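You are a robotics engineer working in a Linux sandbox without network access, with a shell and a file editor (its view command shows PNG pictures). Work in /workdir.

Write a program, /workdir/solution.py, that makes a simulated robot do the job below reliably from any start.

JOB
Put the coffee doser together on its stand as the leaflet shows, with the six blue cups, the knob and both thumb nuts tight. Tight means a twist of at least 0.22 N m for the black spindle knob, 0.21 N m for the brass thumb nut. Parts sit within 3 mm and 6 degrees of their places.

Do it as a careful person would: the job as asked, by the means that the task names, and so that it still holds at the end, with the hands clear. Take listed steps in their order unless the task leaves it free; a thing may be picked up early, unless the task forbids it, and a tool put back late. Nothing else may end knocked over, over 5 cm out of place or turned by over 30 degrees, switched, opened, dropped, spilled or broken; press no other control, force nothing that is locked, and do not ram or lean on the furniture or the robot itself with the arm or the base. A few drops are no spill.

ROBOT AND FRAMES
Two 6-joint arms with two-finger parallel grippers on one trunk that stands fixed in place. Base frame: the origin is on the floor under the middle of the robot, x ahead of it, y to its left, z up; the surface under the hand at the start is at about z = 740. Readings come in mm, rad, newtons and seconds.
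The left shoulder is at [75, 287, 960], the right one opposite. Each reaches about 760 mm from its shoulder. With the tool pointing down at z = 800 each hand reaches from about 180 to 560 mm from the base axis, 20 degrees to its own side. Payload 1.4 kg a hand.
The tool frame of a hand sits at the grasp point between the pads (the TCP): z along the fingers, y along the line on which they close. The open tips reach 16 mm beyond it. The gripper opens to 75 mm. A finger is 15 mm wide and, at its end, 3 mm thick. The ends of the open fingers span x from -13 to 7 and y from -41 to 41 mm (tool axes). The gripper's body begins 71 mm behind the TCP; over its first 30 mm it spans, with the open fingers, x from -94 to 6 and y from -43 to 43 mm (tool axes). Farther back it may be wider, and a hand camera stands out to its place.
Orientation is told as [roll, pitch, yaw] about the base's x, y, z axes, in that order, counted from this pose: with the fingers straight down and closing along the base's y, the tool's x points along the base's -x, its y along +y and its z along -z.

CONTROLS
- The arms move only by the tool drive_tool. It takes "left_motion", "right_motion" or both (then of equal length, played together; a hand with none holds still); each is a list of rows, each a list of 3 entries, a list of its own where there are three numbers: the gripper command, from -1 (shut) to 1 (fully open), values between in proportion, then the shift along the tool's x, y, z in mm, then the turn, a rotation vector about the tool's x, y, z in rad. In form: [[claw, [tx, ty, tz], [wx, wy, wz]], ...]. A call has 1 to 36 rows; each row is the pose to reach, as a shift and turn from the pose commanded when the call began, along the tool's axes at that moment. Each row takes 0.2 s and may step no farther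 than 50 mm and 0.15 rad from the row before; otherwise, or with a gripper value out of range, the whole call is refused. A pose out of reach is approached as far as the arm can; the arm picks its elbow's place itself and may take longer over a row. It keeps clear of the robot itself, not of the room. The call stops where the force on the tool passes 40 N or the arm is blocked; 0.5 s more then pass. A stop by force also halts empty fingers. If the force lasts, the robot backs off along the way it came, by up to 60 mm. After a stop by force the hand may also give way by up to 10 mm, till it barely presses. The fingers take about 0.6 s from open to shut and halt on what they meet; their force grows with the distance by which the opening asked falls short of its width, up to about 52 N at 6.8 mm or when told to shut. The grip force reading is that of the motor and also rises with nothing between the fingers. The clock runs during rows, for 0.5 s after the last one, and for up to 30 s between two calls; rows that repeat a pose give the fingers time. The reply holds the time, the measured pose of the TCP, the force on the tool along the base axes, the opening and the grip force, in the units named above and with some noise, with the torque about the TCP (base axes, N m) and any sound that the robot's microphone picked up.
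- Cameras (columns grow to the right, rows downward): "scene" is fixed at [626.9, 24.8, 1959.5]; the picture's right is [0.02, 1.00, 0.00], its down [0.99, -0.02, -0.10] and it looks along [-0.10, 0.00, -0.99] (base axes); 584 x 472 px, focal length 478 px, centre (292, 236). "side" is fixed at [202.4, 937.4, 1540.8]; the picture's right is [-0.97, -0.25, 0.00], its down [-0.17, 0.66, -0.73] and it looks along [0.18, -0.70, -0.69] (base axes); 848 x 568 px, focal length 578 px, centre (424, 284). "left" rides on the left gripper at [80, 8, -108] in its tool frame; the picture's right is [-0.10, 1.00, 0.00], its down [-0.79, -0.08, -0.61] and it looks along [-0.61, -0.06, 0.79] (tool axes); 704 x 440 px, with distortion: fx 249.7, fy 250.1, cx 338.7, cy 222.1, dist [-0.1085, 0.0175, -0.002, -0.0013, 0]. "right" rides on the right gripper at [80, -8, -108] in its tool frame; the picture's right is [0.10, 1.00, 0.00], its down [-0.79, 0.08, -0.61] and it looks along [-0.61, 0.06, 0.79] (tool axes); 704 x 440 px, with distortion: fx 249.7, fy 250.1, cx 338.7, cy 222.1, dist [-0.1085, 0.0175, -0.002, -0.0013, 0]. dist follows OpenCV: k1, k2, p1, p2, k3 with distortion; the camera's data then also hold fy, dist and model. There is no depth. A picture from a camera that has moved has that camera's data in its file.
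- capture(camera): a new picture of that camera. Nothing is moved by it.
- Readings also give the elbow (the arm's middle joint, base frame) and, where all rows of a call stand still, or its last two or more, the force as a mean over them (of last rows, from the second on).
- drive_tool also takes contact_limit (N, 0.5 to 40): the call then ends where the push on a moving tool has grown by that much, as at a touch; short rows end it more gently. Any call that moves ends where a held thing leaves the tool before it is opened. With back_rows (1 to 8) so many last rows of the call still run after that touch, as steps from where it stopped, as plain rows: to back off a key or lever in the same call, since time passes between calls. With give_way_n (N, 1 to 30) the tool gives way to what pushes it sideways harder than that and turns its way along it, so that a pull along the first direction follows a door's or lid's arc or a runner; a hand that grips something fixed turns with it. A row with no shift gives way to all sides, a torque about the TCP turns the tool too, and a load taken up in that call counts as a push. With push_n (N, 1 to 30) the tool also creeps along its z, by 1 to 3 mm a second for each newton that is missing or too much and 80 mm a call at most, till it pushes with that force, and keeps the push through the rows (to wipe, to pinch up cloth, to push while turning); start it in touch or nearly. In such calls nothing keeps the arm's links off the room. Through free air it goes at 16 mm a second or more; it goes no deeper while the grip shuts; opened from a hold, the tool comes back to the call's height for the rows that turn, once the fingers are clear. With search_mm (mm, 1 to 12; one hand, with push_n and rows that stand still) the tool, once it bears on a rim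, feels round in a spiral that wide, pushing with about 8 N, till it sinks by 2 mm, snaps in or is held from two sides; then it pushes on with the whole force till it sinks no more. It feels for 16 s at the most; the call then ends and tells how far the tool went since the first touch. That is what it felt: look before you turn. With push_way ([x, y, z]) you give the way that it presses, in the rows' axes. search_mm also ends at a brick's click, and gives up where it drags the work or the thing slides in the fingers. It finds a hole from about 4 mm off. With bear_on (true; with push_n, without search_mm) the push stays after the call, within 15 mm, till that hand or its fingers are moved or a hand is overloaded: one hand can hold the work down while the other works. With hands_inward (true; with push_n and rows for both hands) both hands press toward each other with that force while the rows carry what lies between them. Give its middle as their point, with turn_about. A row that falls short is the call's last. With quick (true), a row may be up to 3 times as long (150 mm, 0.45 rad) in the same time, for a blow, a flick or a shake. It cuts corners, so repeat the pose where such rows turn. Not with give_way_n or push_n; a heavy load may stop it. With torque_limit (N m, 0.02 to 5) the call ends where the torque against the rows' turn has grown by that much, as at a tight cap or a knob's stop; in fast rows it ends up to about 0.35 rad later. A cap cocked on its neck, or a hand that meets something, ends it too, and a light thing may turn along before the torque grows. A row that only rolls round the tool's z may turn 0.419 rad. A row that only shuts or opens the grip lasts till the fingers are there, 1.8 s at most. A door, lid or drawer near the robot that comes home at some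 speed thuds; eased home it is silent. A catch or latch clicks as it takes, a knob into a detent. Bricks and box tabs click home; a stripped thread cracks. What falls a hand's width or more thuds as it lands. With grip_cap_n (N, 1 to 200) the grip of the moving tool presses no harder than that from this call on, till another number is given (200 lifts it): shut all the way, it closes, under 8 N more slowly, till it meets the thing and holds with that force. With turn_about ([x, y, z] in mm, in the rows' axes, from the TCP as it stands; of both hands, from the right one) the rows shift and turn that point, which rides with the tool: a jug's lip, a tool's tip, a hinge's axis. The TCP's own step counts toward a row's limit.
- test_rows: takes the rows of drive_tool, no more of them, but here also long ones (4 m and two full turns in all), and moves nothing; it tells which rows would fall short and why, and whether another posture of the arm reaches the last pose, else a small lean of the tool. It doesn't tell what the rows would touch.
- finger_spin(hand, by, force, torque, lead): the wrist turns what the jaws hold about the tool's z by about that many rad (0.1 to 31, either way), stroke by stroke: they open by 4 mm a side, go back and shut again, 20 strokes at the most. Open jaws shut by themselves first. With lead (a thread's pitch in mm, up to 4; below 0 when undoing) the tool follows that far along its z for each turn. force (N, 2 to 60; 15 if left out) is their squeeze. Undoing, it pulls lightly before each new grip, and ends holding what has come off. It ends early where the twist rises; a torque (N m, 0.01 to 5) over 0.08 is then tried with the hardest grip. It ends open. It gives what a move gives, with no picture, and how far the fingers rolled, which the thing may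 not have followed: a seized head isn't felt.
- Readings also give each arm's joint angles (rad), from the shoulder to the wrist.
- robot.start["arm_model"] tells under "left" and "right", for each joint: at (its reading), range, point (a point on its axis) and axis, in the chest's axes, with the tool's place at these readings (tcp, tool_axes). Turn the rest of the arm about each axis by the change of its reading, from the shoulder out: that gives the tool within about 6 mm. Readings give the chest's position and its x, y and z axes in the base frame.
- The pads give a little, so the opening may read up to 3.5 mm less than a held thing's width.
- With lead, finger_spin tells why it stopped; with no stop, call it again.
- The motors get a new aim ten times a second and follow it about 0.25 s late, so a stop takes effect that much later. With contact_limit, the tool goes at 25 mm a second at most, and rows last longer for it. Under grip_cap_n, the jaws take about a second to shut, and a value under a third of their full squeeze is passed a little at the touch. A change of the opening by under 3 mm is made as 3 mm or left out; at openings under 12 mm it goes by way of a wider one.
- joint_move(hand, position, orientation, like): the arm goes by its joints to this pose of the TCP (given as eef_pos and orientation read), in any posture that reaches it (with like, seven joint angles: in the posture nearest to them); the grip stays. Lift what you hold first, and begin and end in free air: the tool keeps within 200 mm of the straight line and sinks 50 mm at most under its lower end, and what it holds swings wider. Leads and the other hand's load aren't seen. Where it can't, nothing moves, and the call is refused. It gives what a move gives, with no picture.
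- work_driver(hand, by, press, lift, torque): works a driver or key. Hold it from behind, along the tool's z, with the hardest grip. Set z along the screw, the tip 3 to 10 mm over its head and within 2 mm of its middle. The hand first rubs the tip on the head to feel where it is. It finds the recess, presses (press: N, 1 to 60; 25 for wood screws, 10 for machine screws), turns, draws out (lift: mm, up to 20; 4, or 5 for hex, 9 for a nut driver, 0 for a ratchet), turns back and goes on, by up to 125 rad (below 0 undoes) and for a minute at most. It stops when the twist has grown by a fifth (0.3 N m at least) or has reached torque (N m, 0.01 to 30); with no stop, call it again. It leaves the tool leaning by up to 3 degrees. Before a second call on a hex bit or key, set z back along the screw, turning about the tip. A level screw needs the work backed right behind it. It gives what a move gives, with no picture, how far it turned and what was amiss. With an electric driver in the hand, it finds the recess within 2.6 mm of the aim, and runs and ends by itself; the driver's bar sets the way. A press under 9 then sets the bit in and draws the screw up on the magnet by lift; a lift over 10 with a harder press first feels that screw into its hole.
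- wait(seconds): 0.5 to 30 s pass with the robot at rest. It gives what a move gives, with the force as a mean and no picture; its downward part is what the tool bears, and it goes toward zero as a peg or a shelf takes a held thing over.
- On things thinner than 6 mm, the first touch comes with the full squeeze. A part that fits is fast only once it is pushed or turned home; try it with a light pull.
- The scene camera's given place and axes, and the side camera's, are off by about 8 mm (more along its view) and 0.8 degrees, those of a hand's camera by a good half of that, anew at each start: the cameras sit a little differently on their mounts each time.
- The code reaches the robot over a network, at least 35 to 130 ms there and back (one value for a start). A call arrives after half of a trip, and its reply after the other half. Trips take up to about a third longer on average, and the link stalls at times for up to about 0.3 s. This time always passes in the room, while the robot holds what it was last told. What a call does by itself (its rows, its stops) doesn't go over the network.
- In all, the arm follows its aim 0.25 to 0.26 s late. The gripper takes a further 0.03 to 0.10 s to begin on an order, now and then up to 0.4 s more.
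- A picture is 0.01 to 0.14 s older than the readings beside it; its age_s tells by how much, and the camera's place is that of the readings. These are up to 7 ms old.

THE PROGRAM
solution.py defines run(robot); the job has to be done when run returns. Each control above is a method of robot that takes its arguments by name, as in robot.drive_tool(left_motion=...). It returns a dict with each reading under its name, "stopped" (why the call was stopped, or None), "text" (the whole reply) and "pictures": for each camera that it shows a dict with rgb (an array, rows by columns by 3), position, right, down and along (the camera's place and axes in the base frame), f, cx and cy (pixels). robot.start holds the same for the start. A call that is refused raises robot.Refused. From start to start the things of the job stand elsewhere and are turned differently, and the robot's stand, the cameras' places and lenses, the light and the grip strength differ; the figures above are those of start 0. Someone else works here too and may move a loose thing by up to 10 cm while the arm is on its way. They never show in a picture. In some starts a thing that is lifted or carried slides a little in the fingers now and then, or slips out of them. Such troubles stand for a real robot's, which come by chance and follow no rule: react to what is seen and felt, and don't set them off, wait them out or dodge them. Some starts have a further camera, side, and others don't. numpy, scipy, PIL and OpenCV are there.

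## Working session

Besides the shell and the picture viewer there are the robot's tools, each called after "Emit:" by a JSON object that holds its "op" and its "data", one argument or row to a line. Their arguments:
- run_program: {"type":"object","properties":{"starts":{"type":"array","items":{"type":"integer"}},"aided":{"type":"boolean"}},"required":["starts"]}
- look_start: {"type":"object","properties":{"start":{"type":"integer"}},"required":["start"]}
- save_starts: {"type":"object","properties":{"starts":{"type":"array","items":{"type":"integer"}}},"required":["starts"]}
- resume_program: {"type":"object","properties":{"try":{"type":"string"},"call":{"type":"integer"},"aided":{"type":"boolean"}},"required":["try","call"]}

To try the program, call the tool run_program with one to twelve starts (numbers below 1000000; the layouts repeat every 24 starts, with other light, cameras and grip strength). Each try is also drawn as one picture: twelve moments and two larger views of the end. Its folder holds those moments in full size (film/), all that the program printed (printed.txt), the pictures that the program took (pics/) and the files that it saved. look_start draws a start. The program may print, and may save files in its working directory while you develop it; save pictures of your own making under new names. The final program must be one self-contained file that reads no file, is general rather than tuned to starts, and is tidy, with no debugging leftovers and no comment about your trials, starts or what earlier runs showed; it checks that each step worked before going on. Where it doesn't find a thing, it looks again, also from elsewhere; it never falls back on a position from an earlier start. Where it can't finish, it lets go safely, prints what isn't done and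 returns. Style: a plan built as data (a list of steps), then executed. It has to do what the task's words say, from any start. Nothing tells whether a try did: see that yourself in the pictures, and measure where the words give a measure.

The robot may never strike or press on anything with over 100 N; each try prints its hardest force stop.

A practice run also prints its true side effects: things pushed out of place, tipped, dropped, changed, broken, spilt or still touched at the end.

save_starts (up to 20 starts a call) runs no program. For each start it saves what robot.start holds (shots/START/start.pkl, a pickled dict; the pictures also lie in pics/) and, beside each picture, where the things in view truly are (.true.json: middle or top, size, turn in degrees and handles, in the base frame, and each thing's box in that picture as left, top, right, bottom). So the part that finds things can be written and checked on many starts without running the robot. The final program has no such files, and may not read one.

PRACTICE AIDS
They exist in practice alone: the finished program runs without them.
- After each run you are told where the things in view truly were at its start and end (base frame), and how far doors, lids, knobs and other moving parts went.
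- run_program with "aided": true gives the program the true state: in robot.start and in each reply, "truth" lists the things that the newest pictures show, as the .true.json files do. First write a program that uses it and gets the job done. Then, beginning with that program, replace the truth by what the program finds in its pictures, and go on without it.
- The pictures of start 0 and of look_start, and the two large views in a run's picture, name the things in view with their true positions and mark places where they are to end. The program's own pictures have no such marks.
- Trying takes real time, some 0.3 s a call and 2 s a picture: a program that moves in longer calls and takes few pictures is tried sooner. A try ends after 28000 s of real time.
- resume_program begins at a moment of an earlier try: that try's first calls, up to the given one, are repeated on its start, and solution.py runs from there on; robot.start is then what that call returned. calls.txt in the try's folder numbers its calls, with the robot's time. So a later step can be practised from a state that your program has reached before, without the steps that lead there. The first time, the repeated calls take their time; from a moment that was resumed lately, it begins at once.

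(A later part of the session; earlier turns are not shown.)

```bash
cd /workdir; cat src/i_handling.py src/j_screwing.py src/k_plan.py
```

```text
# ---------------------------------------------------------------- taking and placing

SLANTS = np.array([0, 4, 8, 12, 16, 20]) * DEG
NO_PUSH = np.zeros(6)


def raised(T, height):
    return shift(z=height) @ T


def part_pose(arm):
    return arm.pose() @ inv(arm.hold)


def misfit(arm, goal):
    return between(goal, part_pose(arm))


def over(thing, hold, height):
    """The tool's pose with the fingertips so high over the part's top."""
    return raised(thing.pose @ hold, thing.high - GRIPS[thing.name].tip + height)


def confirm(bench, view, thing):
    """Makes sure that the part and its neighbours stand where they are thought to."""
    for other in bench.things:
        near = norm(other.middle() - thing.middle()) < 70 + other.reach + thing.reach
        if other.state == 'loose' and near and other not in bench.doubted and bench.shows(view, other) is False:
            found = bench.find(view, other.name, origin(other.pose)[:2] + grid(-21, 21, -21, 21, 3), without=other)
            bench.doubted.add(other)
            if not found:
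                raise Trouble(f'the {other.name} is not where it was')
            other.pose = shift(*(origin(found[0].pose) - origin(other.pose))[:2]) @ other.pose


def reach_for(bench, thing, arm, hold):
    """Brings the open fingers round the part."""
    grip, yaw = GRIPS[thing.name], yaw_of(thing.pose)
    arm.opening = min(grip.width + grip.room + 16, OPEN)
    travel(bench, arm, within_reach(arm, over(thing, hold, 30)))
    confirm(bench, bench.look(arm), thing)
    if not thing.kind.period:
        thing.pose = thing.pose @ turn(2, yaw - yaw_of(thing.pose))
    above = within_reach(arm, over(thing, hold, 4), 0.02)
    path = [*arm.line(above, 12), *arm.line(raised(thing.pose @ hold, 1.5), 7, above)]
    arm.drive(path, grip.width + grip.room + 4)
    view = bench.look(arm, {thing: spread(1, 1, 0, 0, 0, 0.02)} if thing.state == 'loose' else None)
    if not thing.kind.period:
        thing.pose = thing.pose @ turn(2, yaw - yaw_of(thing.pose))
    arm.settle(thing.pose @ hold, apply(inv(hold), [(0, 0, grip.tip)])[0], 1.0, 3)
    print('   settle', between(arm.pose(), thing.pose @ hold) * [1, 1, 1, 1e3, 1e3, 1e3])  #dbg
    return view


def pick(bench, grasp):
    thing, arm, grip = grasp.thing, grasp.arm, GRIPS[grasp.thing.name]
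    print('** pick', thing.name, origin(thing.pose), arm.hand, 'cost %.1f lean %.0f yaw %.0f -> %.0f' % (grasp.cost, np.degrees(np.arccos(-grasp.hold[2, 2])), wrap(yaw_of(thing.pose @ grasp.hold @ DOWN)) / DEG, wrap(yaw_of(grasp.goal @ grasp.hold @ DOWN)) / DEG), origin(grasp.hold), 'to', origin(grasp.goal), 'tilt %.0f t %.0f' % (tilt_of(grasp.goal) / DEG, bench.robot.t))  #dbg
    reach_for(bench, thing, arm, grasp.hold)
    arm.set_fingers(0.0)
    print('   gap', arm.gap, arm.reply[arm.hand + '_grasp_force'])  #dbg
    if abs(arm.gap - grip.width + 1) > 5:
        raise Trouble(f'the fingers have missed the {thing.name}')
    thing.state, arm.held, arm.hold, arm.least_gap = 'held', thing, inv(thing.pose) @ arm.pose(), arm.gap - 6
    bench.look(arm)
    print('   hold', between(grasp.hold, arm.hold) * [1, 1, 1, 1e3, 1e3, 1e3])  #dbg
    arm.load = grip.mass
    arm.drive(arm.line(within_reach(arm, raised(arm.pose(), 45), 0.02), 10))


def bring(bench, arm, goal, mouth):
    """Carries the held part to just above the level, `mouth` mm over its goal, where it first meets something."""
    hold = arm.hold  #dbg
    travel(bench, arm, within_reach(arm, raised(goal, mouth + 18) @ arm.hold, 0.0))
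    view = bench.look(arm)
    if bench.shows(view, arm.held) is False: print('   NOT SHOWN')  #dbg
    arm.drive(arm.line(raised(goal, mouth + 4) @ arm.hold, 5))
    bench.look(arm)
    print('   slid', between(hold, arm.hold) * [1, 1, 1, 1e3, 1e3, 1e3])  #dbg


def wiggle(arm, part, radius, twist, force, rows=20):
    """Presses the held part down while it circles round this pose and turns to and fro."""
    u = np.arange(1, rows + 1) / rows
    a, size = 2 * np.pi * u * rows / 8, np.minimum(1.3 * u + 0.2, 1) * (u < 0.95)
    poses = shift(radius * size * np.cos(a), radius * size * np.sin(a)) @ part @ turn(2, twist * size * np.sin(0.7 * a))
    arm.drive(arm.joints_for(poses @ arm.hold), wrench=[0, 0, -force, 0, 0, 0])


def lower(bench, arm, goal, mouth, twist, within):
    """Lowers the held part into its place.  Where it hangs, it is wiggled, or lifted and set down a little aside."""
    aside, stuck, random = np.zeros(2), 0, np.random.default_rng(bench.attempt)
    while stuck < 18:
        miss = misfit(arm, goal)
        print('   at', miss[:3], miss[3:] * 1e3, arm.reply[arm.hand + '_ft_force'], arm.gap)  #dbg
        if miss[2] < within:
            return
        level = max(miss[2] - 10, -3)
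        target = shift(*aside) @ goal @ turn(2, twist * np.sin(2.1 * stuck) * min(stuck / 4, 1))
        arm.drive(arm.line(raised(target, level) @ arm.hold, 3, raised(target, miss[2]) @ arm.hold), wrench=NO_PUSH)
        height = misfit(arm, goal)[2]
        if height < within or height - level < 4:
            aside = aside * 0.5
            continue
        bench.look(arm)
        stuck, miss = stuck + 1, misfit(arm, goal)
        print('   stuck', miss * [1, 1, 1, 1e3, 1e3, 1e3], aside)  #dbg
        if miss[2] < within:
            return
        if stuck % 3 == 2:
            wiggle(arm, raised(goal, miss[2] - 1), 2.0 + 0.15 * stuck, twist, 1.5)
            if misfit(arm, goal)[2] < miss[2] - 2:
                continue
        aside = np.clip(aside - 0.5 * miss[:2], -2.5, 2.5) + random.normal(size=2) * min(0.15 * stuck, 1.0)
        arm.drive(arm.line(shift(*aside, miss[2] + 3) @ goal @ arm.hold, 3), wrench=NO_PUSH)
    arm.drive(arm.line(raised(goal, mouth + 15) @ arm.hold, 5), wrench=NO_PUSH)
    raise Trouble(f'the {arm.held.name} does not go in')


def let_go(arm, state):
    """Opens the fingers and draws them off the part."""
    thing, hold, grip = arm.held, arm.hold, GRIPS[arm.held.name]
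    arm.load = 0.0
    arm.drive([arm.q], rest=0)
    thing.pose, thing.state, arm.held = part_pose(arm), state, None
    arm.set_fingers(grip.width + grip.room + 2)
    arm.drive(arm.line(within_reach(arm, over(thing, hold, 25), 0.02), 10))


def set_down(bench, arm, place):
    thing = arm.held
    bring(bench, arm, place, 4)
    arm.drive(arm.line(raised(place, -2.5) @ arm.hold, 2.5), wrench=NO_PUSH)
    print('   down', misfit(arm, place) * [1, 1, 1, 1e3, 1e3, 1e3])  #dbg
    let_go(arm, 'loose')
    thing.pose = upright(*origin(thing.pose)[:2], TABLE, yaw_of(thing.pose))
    bench.look(arm)


def slanted(goal, mouth, slant):
    """Where a part that is out of reach when level is let go: tipped toward the robot, just caught on its rods."""
    return raised(goal, mouth - 8) @ turn(0, -slant) if slant else goal


def fetch(bench, name, goal, mouth):
    """Picks up such a part in a hold that serves at the goal, after a stop on the table if that is better."""
    for stops_left in (2, 1, 0):
        parts, grasps, at_goal = loose_parts(bench, name), [], {}
        own = {arm: hold_costs(arm, name) for arm in bench.arms}
        at_start = {part: {arm: own[arm] + place_costs(arm, name, part.pose, bench.others(part), 25, own[arm] < np.inf)
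                           for arm in bench.arms} for part in parts}
        things = bench.others(parts[0]) if len(parts) == 1 else bench.things
        for slant, arm in product(SLANTS if name == 'bridge' else [0], bench.arms):
            end = slanted(goal, mouth, slant)
            costs = place_costs(arm, name, end, things, (8 if slant else mouth) + 8, own[arm] < np.inf) + slant / (2.5 * DEG)
            grasps += [best_grasp(part, arm, at_start[part][arm], costs, end, like_turns(name)) for part in parts]
            costs = (turned_costs(costs) + like_turns(name)[:, None, None, None]).min(0) + own[arm]
            at_goal[arm] = np.minimum(costs, at_goal.get(arm, np.inf))
        grasp = min(grasps, key=cost_of)
        part = min(parts, key=lambda part: min(costs.min() for costs in at_start[part].values()))
        least = sum(min(costs.min() for costs in end.values()) for end in (at_start[part], at_goal)) + STOP_COST
        if stops_left and least + 2 < grasp.cost:
            stop = best_stopover(bench, clear_view(bench), part, at_start[part], at_goal)
            print('   direct %.1f stop %.1f' % (grasp.cost, stop.cost))  #dbg
            if stop.cost + STOP_COST < grasp.cost:
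                pick(bench, stop)
                set_down(bench, stop.arm, stop.goal)
                continue
        if grasp.cost == np.inf:
            raise Trouble(f'no hand can take the {name} to its place')
        pick(bench, grasp)
        return grasp


STOP_COST = 3.0


def loose_parts(bench, name):
    if not bench.all(name, 'loose'):
        hunt(bench, name)
    return bench.all(name, 'loose')


def put_on(bench, step):
    """Puts a part on the stand.  Gives the part."""
    goal = bench.one('stand').pose @ step.place
    grasp = fetch(bench, step.part, goal, step.mouth)
    arm, thing, level = grasp.arm, grasp.thing, tilt_of(grasp.goal) < DEG
    mouth = step.mouth if level else 8
    bring(bench, arm, grasp.goal, mouth)
    lower(bench, arm, grasp.goal, mouth, step.twist * DEG, step.within if level else 3.5)
    let_go(arm, 'placed')
    thing.pose = goal
    view = bench.look(arm, {thing: spread(0.7, 0.7, 1.5, 0.01, 0.01, 0.02)})
    print('   end', between(goal, thing.pose) * [1, 1, 1, 1e3, 1e3, 1e3], bench.shows(view, thing), DEBUG.truth(bench, thing.name)[:6])  #dbg
    return thing


# ---------------------------------------------------------------- screwing

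PITCH = {'knob': 1.5, 'nut': 1.25}
TIGHT = 0.42        # N m as read: the twist asked for, with room for the friction in the readings


def best_stroke(bench, thing, seat):
    """The arm, the hold and the first and last yaw for long and easy strokes."""
    strokes = []
    for arm in bench.arms:
        costs = (hold_costs(arm, thing.name) + place_costs(arm, thing.name, seat, bench.others(thing), 15))[:, 0]
        for steps in range(2, 14):
            runs = np.array([np.roll(costs, k, -1) for k in range(steps + 1)])
            total = (runs.max(0) + runs.mean(0)) / 2 + 60 / steps
            lean, first = np.unravel_index(total.argmin(), total.shape)
            strokes.append((total.min(), arm, holds_of(thing.name)[lean, 0, 0], YAWS[first], YAWS[first] - steps * YAWS[1]))
    cost, *stroke = min(strokes, key=lambda stroke: stroke[0])
    print('** stroke', stroke[0].hand, 'cost %.1f lean %.0f' % (cost, np.degrees(np.arccos(-stroke[1][2, 2]))), np.array(stroke[2:]) / DEG, 't', bench.robot.t)  #dbg
    if cost == np.inf:
        raise Trouble(f'no hand can turn the {thing.name}')
    return stroke


class Screwing:
    """Turns a knob or nut down stroke by stroke, about its own axis, with the hand leaning as its reach needs."""

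    def __init__(self, bench, thing, seat):
        self.bench, self.thing, self.seat, self.grip = bench, thing, seat, GRIPS[thing.name]
        self.arm, self.hold, self.first, self.last = best_stroke(bench, thing, seat)
        self.height = max(between(seat, thing.pose)[2], 0)

    def tool(self, yaw, height):
        return self.seat @ upright(0, 0, height, yaw) @ self.hold

    def yaw(self):
        middle = (self.first + self.last) / 2
        return middle + wrap(yaw_of(inv(self.seat) @ self.arm.pose() @ inv(self.hold)) - middle)

    def swing(self, start, end, step, drop=0.0):
        """The path of readings from one yaw to another, at about `step` rad a row."""
        u = eased(int(abs(end - start) / step) + 2)
        return self.arm.joints_for(self.tool(start + (end - start) * u, self.height - drop * u))

    def measure(self):
        self.thing.pose = raised(self.seat, self.height)
        self.bench.look(self.arm, {self.thing: spread(0.3, 0.3, 1.0, 0.005, 0.005, 0)})
        print('   height %.1f seen' % self.height, between(self.seat, self.thing.pose)[:3], misfit_tool(self))  #dbg
        self.height = max(between(self.seat, self.thing.pose)[2], 0)

    def turn_down(self):
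        """One stroke.  Tells whether it met resistance."""
        lead = PITCH[self.thing.name] / (2 * np.pi)
        path = self.swing(self.first, self.last, 0.06 if self.height < 1.3 else 0.11, lead * (self.first - self.last))
        try:
            self.arm.drive(path, 0.0, [0, 0, -1, 0, 0, 0], rest=0, torque_limit=0.2)
            met = False
        except Trouble as e:
            print('   met', e)  #dbg
            met = True
        print('   stroke yaw %.0f gap %.1f' % (self.yaw() / DEG, self.arm.gap), self.arm.reply[self.arm.hand + '_ft_force'], self.arm.reply[self.arm.hand + '_moment'], misfit_tool(self))  #dbg
        if self.arm.gap < self.grip.width - 7:
            raise Trouble(f'the fingers have missed the {self.thing.name}')
        self.height = max(self.height - lead * (self.first - self.yaw()), 0)
        return met

    def go_back(self):
        self.arm.drive(self.swing(self.yaw(), self.first, 0.11), self.grip.width + self.grip.room + 2, rest=1)

    def tighten(self):
        """Turns on in small steps and gives the twist that it ends with."""
        yaw, twists = self.first, []
        self.arm.set_fingers(0.0)
        while yaw > self.last and len(twists) < 20:
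            yaw -= 2.5 * DEG
            self.arm.drive(self.arm.joints_for(self.tool(yaw, self.height)[None]), wrench=NO_PUSH, rest=3)
            twists.append(self.arm.reply[self.arm.hand + '_moment'][2])
            print('   twist', twists[-1], 'yaw %.1f' % ((self.yaw() - self.first) / DEG), (self.arm.aim - self.arm.q) * 1e3, self.arm.reply[self.arm.hand + '_ft_force'], self.arm.gap)  #dbg
            if twists[-1] > TIGHT or (len(twists) > 7 and twists[-1] < 0.17):
                break
        self.arm.drive([self.arm.q], wrench=NO_PUSH, rest=0)
        return np.mean(sorted(twists)[-2:])

    def run(self):
        self.thing.pose = raised(self.seat, self.height)
        reach_for(self.bench, self.thing, self.arm, turn(2, self.first) @ self.hold)
        for count in range(1, int(12 * 2 * np.pi / (self.first - self.last))):
            met = self.turn_down()
            self.go_back()
            if met or count % 4 == 0:
                self.measure()
            if met and self.tighten() > TIGHT - 0.07:
                break
            if met:
                self.go_back()
        else:
            raise Trouble(f'the {self.thing.name} does not get tight')
        self.arm.set_fingers(self.grip.width + self.grip.room + 2)
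        self.measure()
        self.arm.drive(self.arm.line(within_reach(self.arm, raised(self.arm.pose(), 40), 0.02), 10))
        if self.height > 2.5:
            raise Trouble(f'the {self.thing.name} is stuck above its seat')


def misfit_tool(s): return between(s.tool(s.yaw(), s.height), s.arm.pose()) * [1, 1, 1, 1e3, 1e3, 1e3]  #dbg
def screw_down(bench, step):
    seat = bench.one('stand').pose @ step.place
    thing = min(bench.all(step.part, 'placed'), key=lambda thing: norm(thing.middle() - origin(seat)))
    Screwing(bench, thing, seat).run()
    print('   tight', DEBUG.truth(bench, thing.name))  #dbg


# ---------------------------------------------------------------- the plan

# place: where the part is to end, in the stand's frame.  mouth: how far over that it first meets something.
# twist: by how many degrees it is turned to and fro where it hangs.  within: how near its place it has to get.
Step = namedtuple('Step', 'action part place mouth twist within', defaults=(0, 0, 1.2))
PLAN = [
    Step(put_on, 'plate', upright(0, 0, 45), 84, 2),
    Step(put_on, 'rotor', upright(0, 0, 55), 74, 4),
    *[Step(put_on, 'cup', upright(*pocket, 55), 8) for pocket in POCKETS[[0, 1, 5, 2, 4, 3]]],
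    Step(put_on, 'disc', upright(0, 0, 91), 38, 4),
    *[Step(put_on, 'spacer', upright(*post, 58), 70) for post in POSTS],
    Step(put_on, 'knob', upright(0, 0, 121), 8, 0, 4),
    Step(screw_down, 'knob', upright(0, 0, 115)),
    Step(put_on, 'bridge', upright(52, 0, 103, 90 * DEG), 25, 0.5),
    *[step for post in POSTS for step in (Step(put_on, 'nut', upright(*post, 121), 7, 0, 3),
                                          Step(screw_down, 'nut', upright(*post, 115)))],
    Step(put_on, 'hopper', upright(52, 0, 102), 13, 0, 2),
    Step(put_on, 'lid', upright(52, 0, 179), 7, 0, 2),
]


def recover(bench):
    """Gets both hands empty and out of the way, and finds out how things stand."""
    for arm in bench.arms:
        if arm.held and not arm.grips():
            bench.things.remove(arm.held)
            arm.held, arm.load = None, 0.0
        if arm.held:
            put_aside(bench, arm)
        elif arm.opening < arm.gap + 3:
            arm.set_fingers(min(arm.gap + 12, OPEN))
        if not parked(arm):
            arm.drive(arm.line(within_reach(arm, raised(arm.pose(), 40), 0.02), 8))
    for arm in bench.arms:
        park(bench, arm)
        arm.anchor()
    bench.survey()


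def put_aside(bench, arm):
    thing = arm.held
    thing.pose = part_pose(arm)
    hold = between(holds_of(thing.name), arm.hold)
    distance = norm(hold[..., :3]) + 100 * norm(hold[..., 3:])
    stop = best_stopover(bench, bench.overview(), thing, {arm: np.where(distance == distance.min(), 0, np.inf)}, None)
    if stop.cost == np.inf:
        raise Trouble(f'there is no room to put the {thing.name} down')
    set_down(bench, arm, stop.goal)


def attempt(bench, action, *arguments):
    """Tries an action a few times and tells whether it has worked."""
    for bench.attempt in range(5):
        try:
            if bench.attempt:
                recover(bench)
            action(bench, *arguments)
            return True
        except Trouble as trouble:
            print('Trouble:', trouble)
    return False


def run(robot):
    bench, steps = Bench(robot), list(PLAN)
    if attempt(bench, prepare):
        while steps and attempt(bench, steps[0].action, steps[0]):
            steps.pop(0)
            DEBUG.save(bench, 's%02d' % (len(PLAN) - len(steps)))  #dbg
    attempt(bench, recover)
    for step in steps:
        print('Not done:', step.action.__name__.replace('_', ' '), 'the', step.part)
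```

```bash
cd /workdir; ls runs | tail -8; cat tmp/off.py tmp/v1.py tmp/t1.py tmp/c2.py tmp/c3.py tmp/c4.py tmp/p5.py tmp/common.py
```

```text
019_start66
019_start67
019_start70
020_start66
021_start66
023_start0
023_start1
023_start19
exec(open('/workdir/dev/lib.py').read())
exec(open('/workdir/dev/debug.py').read())
np.set_printoptions(precision=2,suppress=True,linewidth=190)
class Fake:
    def __init__(s,start=0): s.start=pickle.load(open(f'/workdir/shots/{start}/start.pkl','rb')); s.n=0
def load(run,tag):
    b=Bench(Fake()); DEBUG.load(b,pickle.load(open(glob.glob('/workdir/runs/%s*/state_%s.pkl'%(run,tag))[0],'rb'))); return b
from PIL import Image
def views(run):
    d=glob.glob('/workdir/runs/%s*'%run)[0]
    looks=pickle.load(open(d+'/looks.pkl','rb'))
    files={}
    for f in sorted(glob.glob(d+'/pics/*.json')):
        if 'true' in f: continue
        j=json.load(open(f)); files[tuple(np.round(j['position'],1))]=f[:-5]+'.png'
    for L in looks:
        f=files.get(tuple(np.round(L['pic']['position'],1)))
        if not f: continue
        v=View({**L['pic'],'rgb':np.array(Image.open(f).convert('RGB'))}); v.pose=L['pose']; v.mount=L['mount']; v.gap=L['gap']
        th=[]
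        for n,p,s in L['things']:
            if n=='spindle': continue
            t=Thing(n,p);t.state=s;th.append(t)
        v.table_colour=v.measure_table(th); v.n=L['n']; v.L=L
        yield v,th
def rigid(A,B):
    a,b=A.mean(0),B.mean(0); H=(A-a).T@(B-b); t=np.arctan2(H[0,1]-H[1,0],H[0,0]+H[1,1]); R=turn(2,t)[:2,:2]; return lambda P:(P-a)@R.T+b
def compare(things,s):
    T=truth(s); pairs=[]
    for n,c,yaw in T:
        t=min([t for t in things if t.name==n],key=lambda t:norm(origin(t.pose)[:2]-c[:2])); pairs.append((n,c,yaw,t))
    f=rigid(np.array([origin(p[3].pose)[:2] for p in pairs]),np.array([p[1][:2] for p in pairs]))
    return [(n,norm(f(origin(t.pose)[:2])-c[:2]),wrap(yaw_of(t.pose)-(yaw+90*(n!='bridge'))*DEG,t.kind.period)/DEG if t.kind.period else 0) for n,c,yaw,t in pairs]
exec(open('/workdir/tmp/off.py').read())
run=sys.argv[1]; want=[int(a) for a in sys.argv[2].split(',')]; sc=float(sys.argv[3]) if len(sys.argv)>3 else 1.2
crop=eval(sys.argv[4]) if len(sys.argv)>4 else None
ims=[]
for v,th in views(run):
    if v.n in want: ims.append(draw(v,[t for t in th if t.name not in('platform','leaflet')],sc,crop))
n=2 if len(ims)>1 else 1
while len(ims)%n: ims.append(0*ims[0])
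Image.fromarray(np.vstack([np.hstack(ims[i:i+n]) for i in range(0,len(ims),n)])).save('/workdir/tmp/a.png')
exec(open('/workdir/tmp/off.py').read())
run=sys.argv[1]; lo,hi=int(sys.argv[2]),int(sys.argv[3])
D=pickle.load(open(glob.glob('/workdir/runs/%s*'%run)[0]+'/drives.pkl','rb'))
b=load(run,sys.argv[4]); S=b.one('stand').pose
for d in D:
    if lo<=d['n']<=hi:
        a=b.arms[d['hand']=='right']; T=a.pose_at(d['q']); G=a.pose_at(d['path'][-1])
        print(d['n'],'q',d['q'].round(2),'lag',((d['aim']-d['q'])*1e3).round(0),'miss',(between(G,T)*[1,1,1,1e3,1e3,1e3]).round(1),'F',d['F'],'bias',(d['bias']*1e3).round(0)[1:4])
exec(open('/workdir/tmp/scn.py').read())
POSES=pickle.load(open('/workdir/tmp/sceneposes.pkl','rb'))
def shot(s):
    f=Fake(s); v=View(f.start['pictures']['scene']); v.table_colour=v.measure_table(); v.pose=POSES[s]
    mask=np.zeros((v.height,v.width),np.uint8)
    for h in SIDE:
        a=Arm(f,h); T,P,_=chain(a.side,a.q)
        pts=[(p,22) for p in apply(T,hand_cloud(a,75,8.)[0])]+[(P[k]+(P[k+1]-P[k])*u,65) for k in range(4) for u in np.linspace(0,1,8)]
        for p,r in pts: cv2.circle(mask,tuple(int(x) for x in v.pixels(p[None])[0]),int(r*v.focus[0]/norm(p-origin(v.pose))),1,-1)
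    th=[Thing(n,p) for n,p in LAY[s%24]]
    free=[t for t in th if (lambda uv:v.inside(uv).mean()>.7 and mask[v.index(uv)].mean()<0.02)(v.pixels(apply(t.pose,outline(t.solids,UP*1e4,8)[0])))]
    return v,th,free
if __name__=='__main__' and sys.argv[0].endswith('c2.py'):
  R={}
  for s in POSES:
    v,th,free=shot(s)
    for t in free:
        sc=polish(v,t,[o for o in th if o is not t],False)
        e,d,inner,outer=template(v,t); uv=v.pixels(inner); c=v.colour_score(t.kind.colour,uv).mean()
        r,g,b=np.median(np.log((v.smooth[v.index(uv)]+6)/(v.table_colour+6)),0)
        R.setdefault(t.name,[]).append((sc,s,c,(r+g+b)/3,b-r,g-(r+b)/2,np.median(v.smooth[v.index(uv)]),v.colour_score('table',v.pixels(outer)).mean()))
  for n,r in R.items():
    r.sort(); a=np.array(r); print(n,len(r),'score pct',np.percentile(a[:,0],[0,5,50]),'light',np.percentile(a[:,3],[0,5,95,100]),'blue',np.percentile(a[:,4],[0,5,95,100]),'green',np.percentile(a[:,5],[0,5,95,100]))
    for x in r[:4]: print('      %.2f s%d col %.2f light %.2f blue %.2f green %.2f val %.0f tab %.2f'%x)
exec(open('/workdir/tmp/c2.py').read())
for s in eval(sys.argv[1]):
    v,th,free=shot(s); b=Bench(Fake(s)); b.things=[Thing('platform',np.eye(4))]; t0=time.time()
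    if 'stand' not in [t.name for t in free]: b.things+=[t for t in th if t.name=='stand']
    with contextlib.redirect_stdout(io.StringIO()) as o: b.take_stock(v)
    d=lambda a,c:norm(origin(a.pose)[:2]-origin(c.pose)[:2])
    miss=[t.name for t in free if not any(d(t,f)<(30 if t.name=='leaflet' else 8) and abs(wrap(yaw_of(t.pose)-yaw_of(f.pose),t.kind.period or 1e-9))<.15 for f in b.all(t.name))]
    false=[(f.name,origin(f.pose)[:2].round().tolist()) for f in b.things[1:] if not any(t.name==f.name and d(t,f)<30 for t in th)]
    hop=[l for l in o.getvalue().split('\n') if 'hopper' in l][0][14:]
    if miss or false: print(s,'L%d'%(s%24),'%.0fs'%(time.time()-t0),'miss',miss,'false',false,hop if 'hopper' in str(miss+false) else '',flush=True)
print('done')
exec(open('/workdir/tmp/c2.py').read())
ims=[]
for s,pts in eval(sys.argv[1]):
    v,th,free=shot(s)
    for p in pts+[origin([t for t in th if t.name=='hopper'][0].pose)[:2]]:
        uv=v.pixels(np.array([[*p,780.]]))[0]; im=cv2.getRectSubPix(v.rgb,(72,72),tuple(map(float,uv))); im=cv2.resize((255*(im/255)**.7).astype(np.uint8),(216,216),interpolation=cv2.INTER_CUBIC); cv2.putText(im,'%d %d,%d'%(s,*p),(2,12),0,.45,(255,0,0)); ims.append(im)
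while len(ims)%6: ims.append(0*ims[0])
Image.fromarray(np.vstack([np.hstack(ims[i:i+6]) for i in range(0,len(ims),6)])).save('/workdir/tmp/a.png')
print([(s,*origin(p)[:3].round().astype(int).tolist()) for s in range(24) for n,p in LAY[s] if n=='hopper'])
# dry planning of all layouts
exec(open('/workdir/tmp/scn.py').read())
err=float(sys.argv[1]); which=eval(sys.argv[2])
class V:
    def pixels(s,P): return P
    def colour_score(s,c,P): return 1.0*(P[...,0]>s.edge)*(P[...,1]<600)
for s in which:
    b=Bench(Fake(s)); b.robot.t=0; b.things=[Thing('platform',np.eye(4))]+[Thing(n,p) for n,p in LAY[s]]
    S=b.one('stand').pose; v=V(); v.edge=S[0,3]-273
    for a in b.arms:
        a.pose_at=(lambda a:lambda q:twisted(chain(a.side,q)[0],np.r_[0,0,0,turn(2,-a.side*0.4)[:3,:3]@[0,err,0]]))(a)
    out=[]
    def clear_view(b): return v
    def hunt(b,n): raise Trouble('none')
    def pick(b,g):
        g.arm.held=g.thing; out.append('%s:%s%.0f/%.0f%s'%(g.thing.name[:3],g.arm.hand[0],g.cost,np.degrees(np.arccos(-g.hold[2,2])),'~%.0f,%.0f'%(tilt_of(g.goal)/DEG,norm(origin(g.hold)[:2])) if g.thing.name=='bridge' else ''))
    def set_down(b,arm,pl): arm.held.pose=pl; arm.held=None; out[-1]+='>(%.0f,%.0f)'%tuple(origin(pl)[:2])
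    t0=time.time()
    for st in PLAN:
        goal=S@st.place
        try:
          with contextlib.redirect_stdout(io.StringIO()):
            if st.action is put_on:
                g=fetch(b,st.part,goal,st.mouth); g.thing.pose=goal; g.thing.state='placed'; g.arm.held=None; last=g.thing
            else:
                last.pose=goal; k=best_stroke(b,last,goal); out.append('[%s%.0f/%.0f]'%(k[0].hand[0],(k[2]-k[3])/DEG,np.degrees(np.arccos(-k[1][2,2]))))
        except Trouble as e:
            out.append('!!'+st.part+' '+str(e)[:8]); l=b.all(st.part,'loose')
            last=l[0] if l else Thing(st.part,goal); last.pose=goal; last.state='placed'
    print(s,'%.0fs'%(time.time()-t0),' '.join(out),flush=True)
def grab(bench,thing,goal,mouth):
    g=choose(bench,thing,goal,mouth+20)
    print('**',thing.name,g.arm.hand,'cost %.1f lean %.0f yaw %.0f -> %.0f'%(g.cost,np.degrees(np.arccos(-g.hold[2,2])),wrap(yaw_of(thing.pose@g.hold@DOWN))/DEG,wrap(yaw_of(g.goal@g.hold@DOWN))/DEG))
    pick(bench,thing,g); bring(bench,g.arm,g.goal,mouth); return g
def fit(bench,thing,goal,mouth,twist=0):
    g=grab(bench,thing,goal,mouth); lower(bench,g.arm,g.goal,twist); let_go(bench,g.arm,'placed')
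    thing.pose=goal
    bench.look(g.arm); print('   end',between(goal,thing.pose)*[1,1,1,1e3,1e3,1e3],DEBUG.truth(bench,thing.name)[:6])

def resume(robot,run,tag):
    bench=Bench(Counting(robot)); DEBUG.load(bench,pickle.load(open('/workdir/runs/%s/state_%s.pkl'%(run,tag),'rb'))); return bench
```

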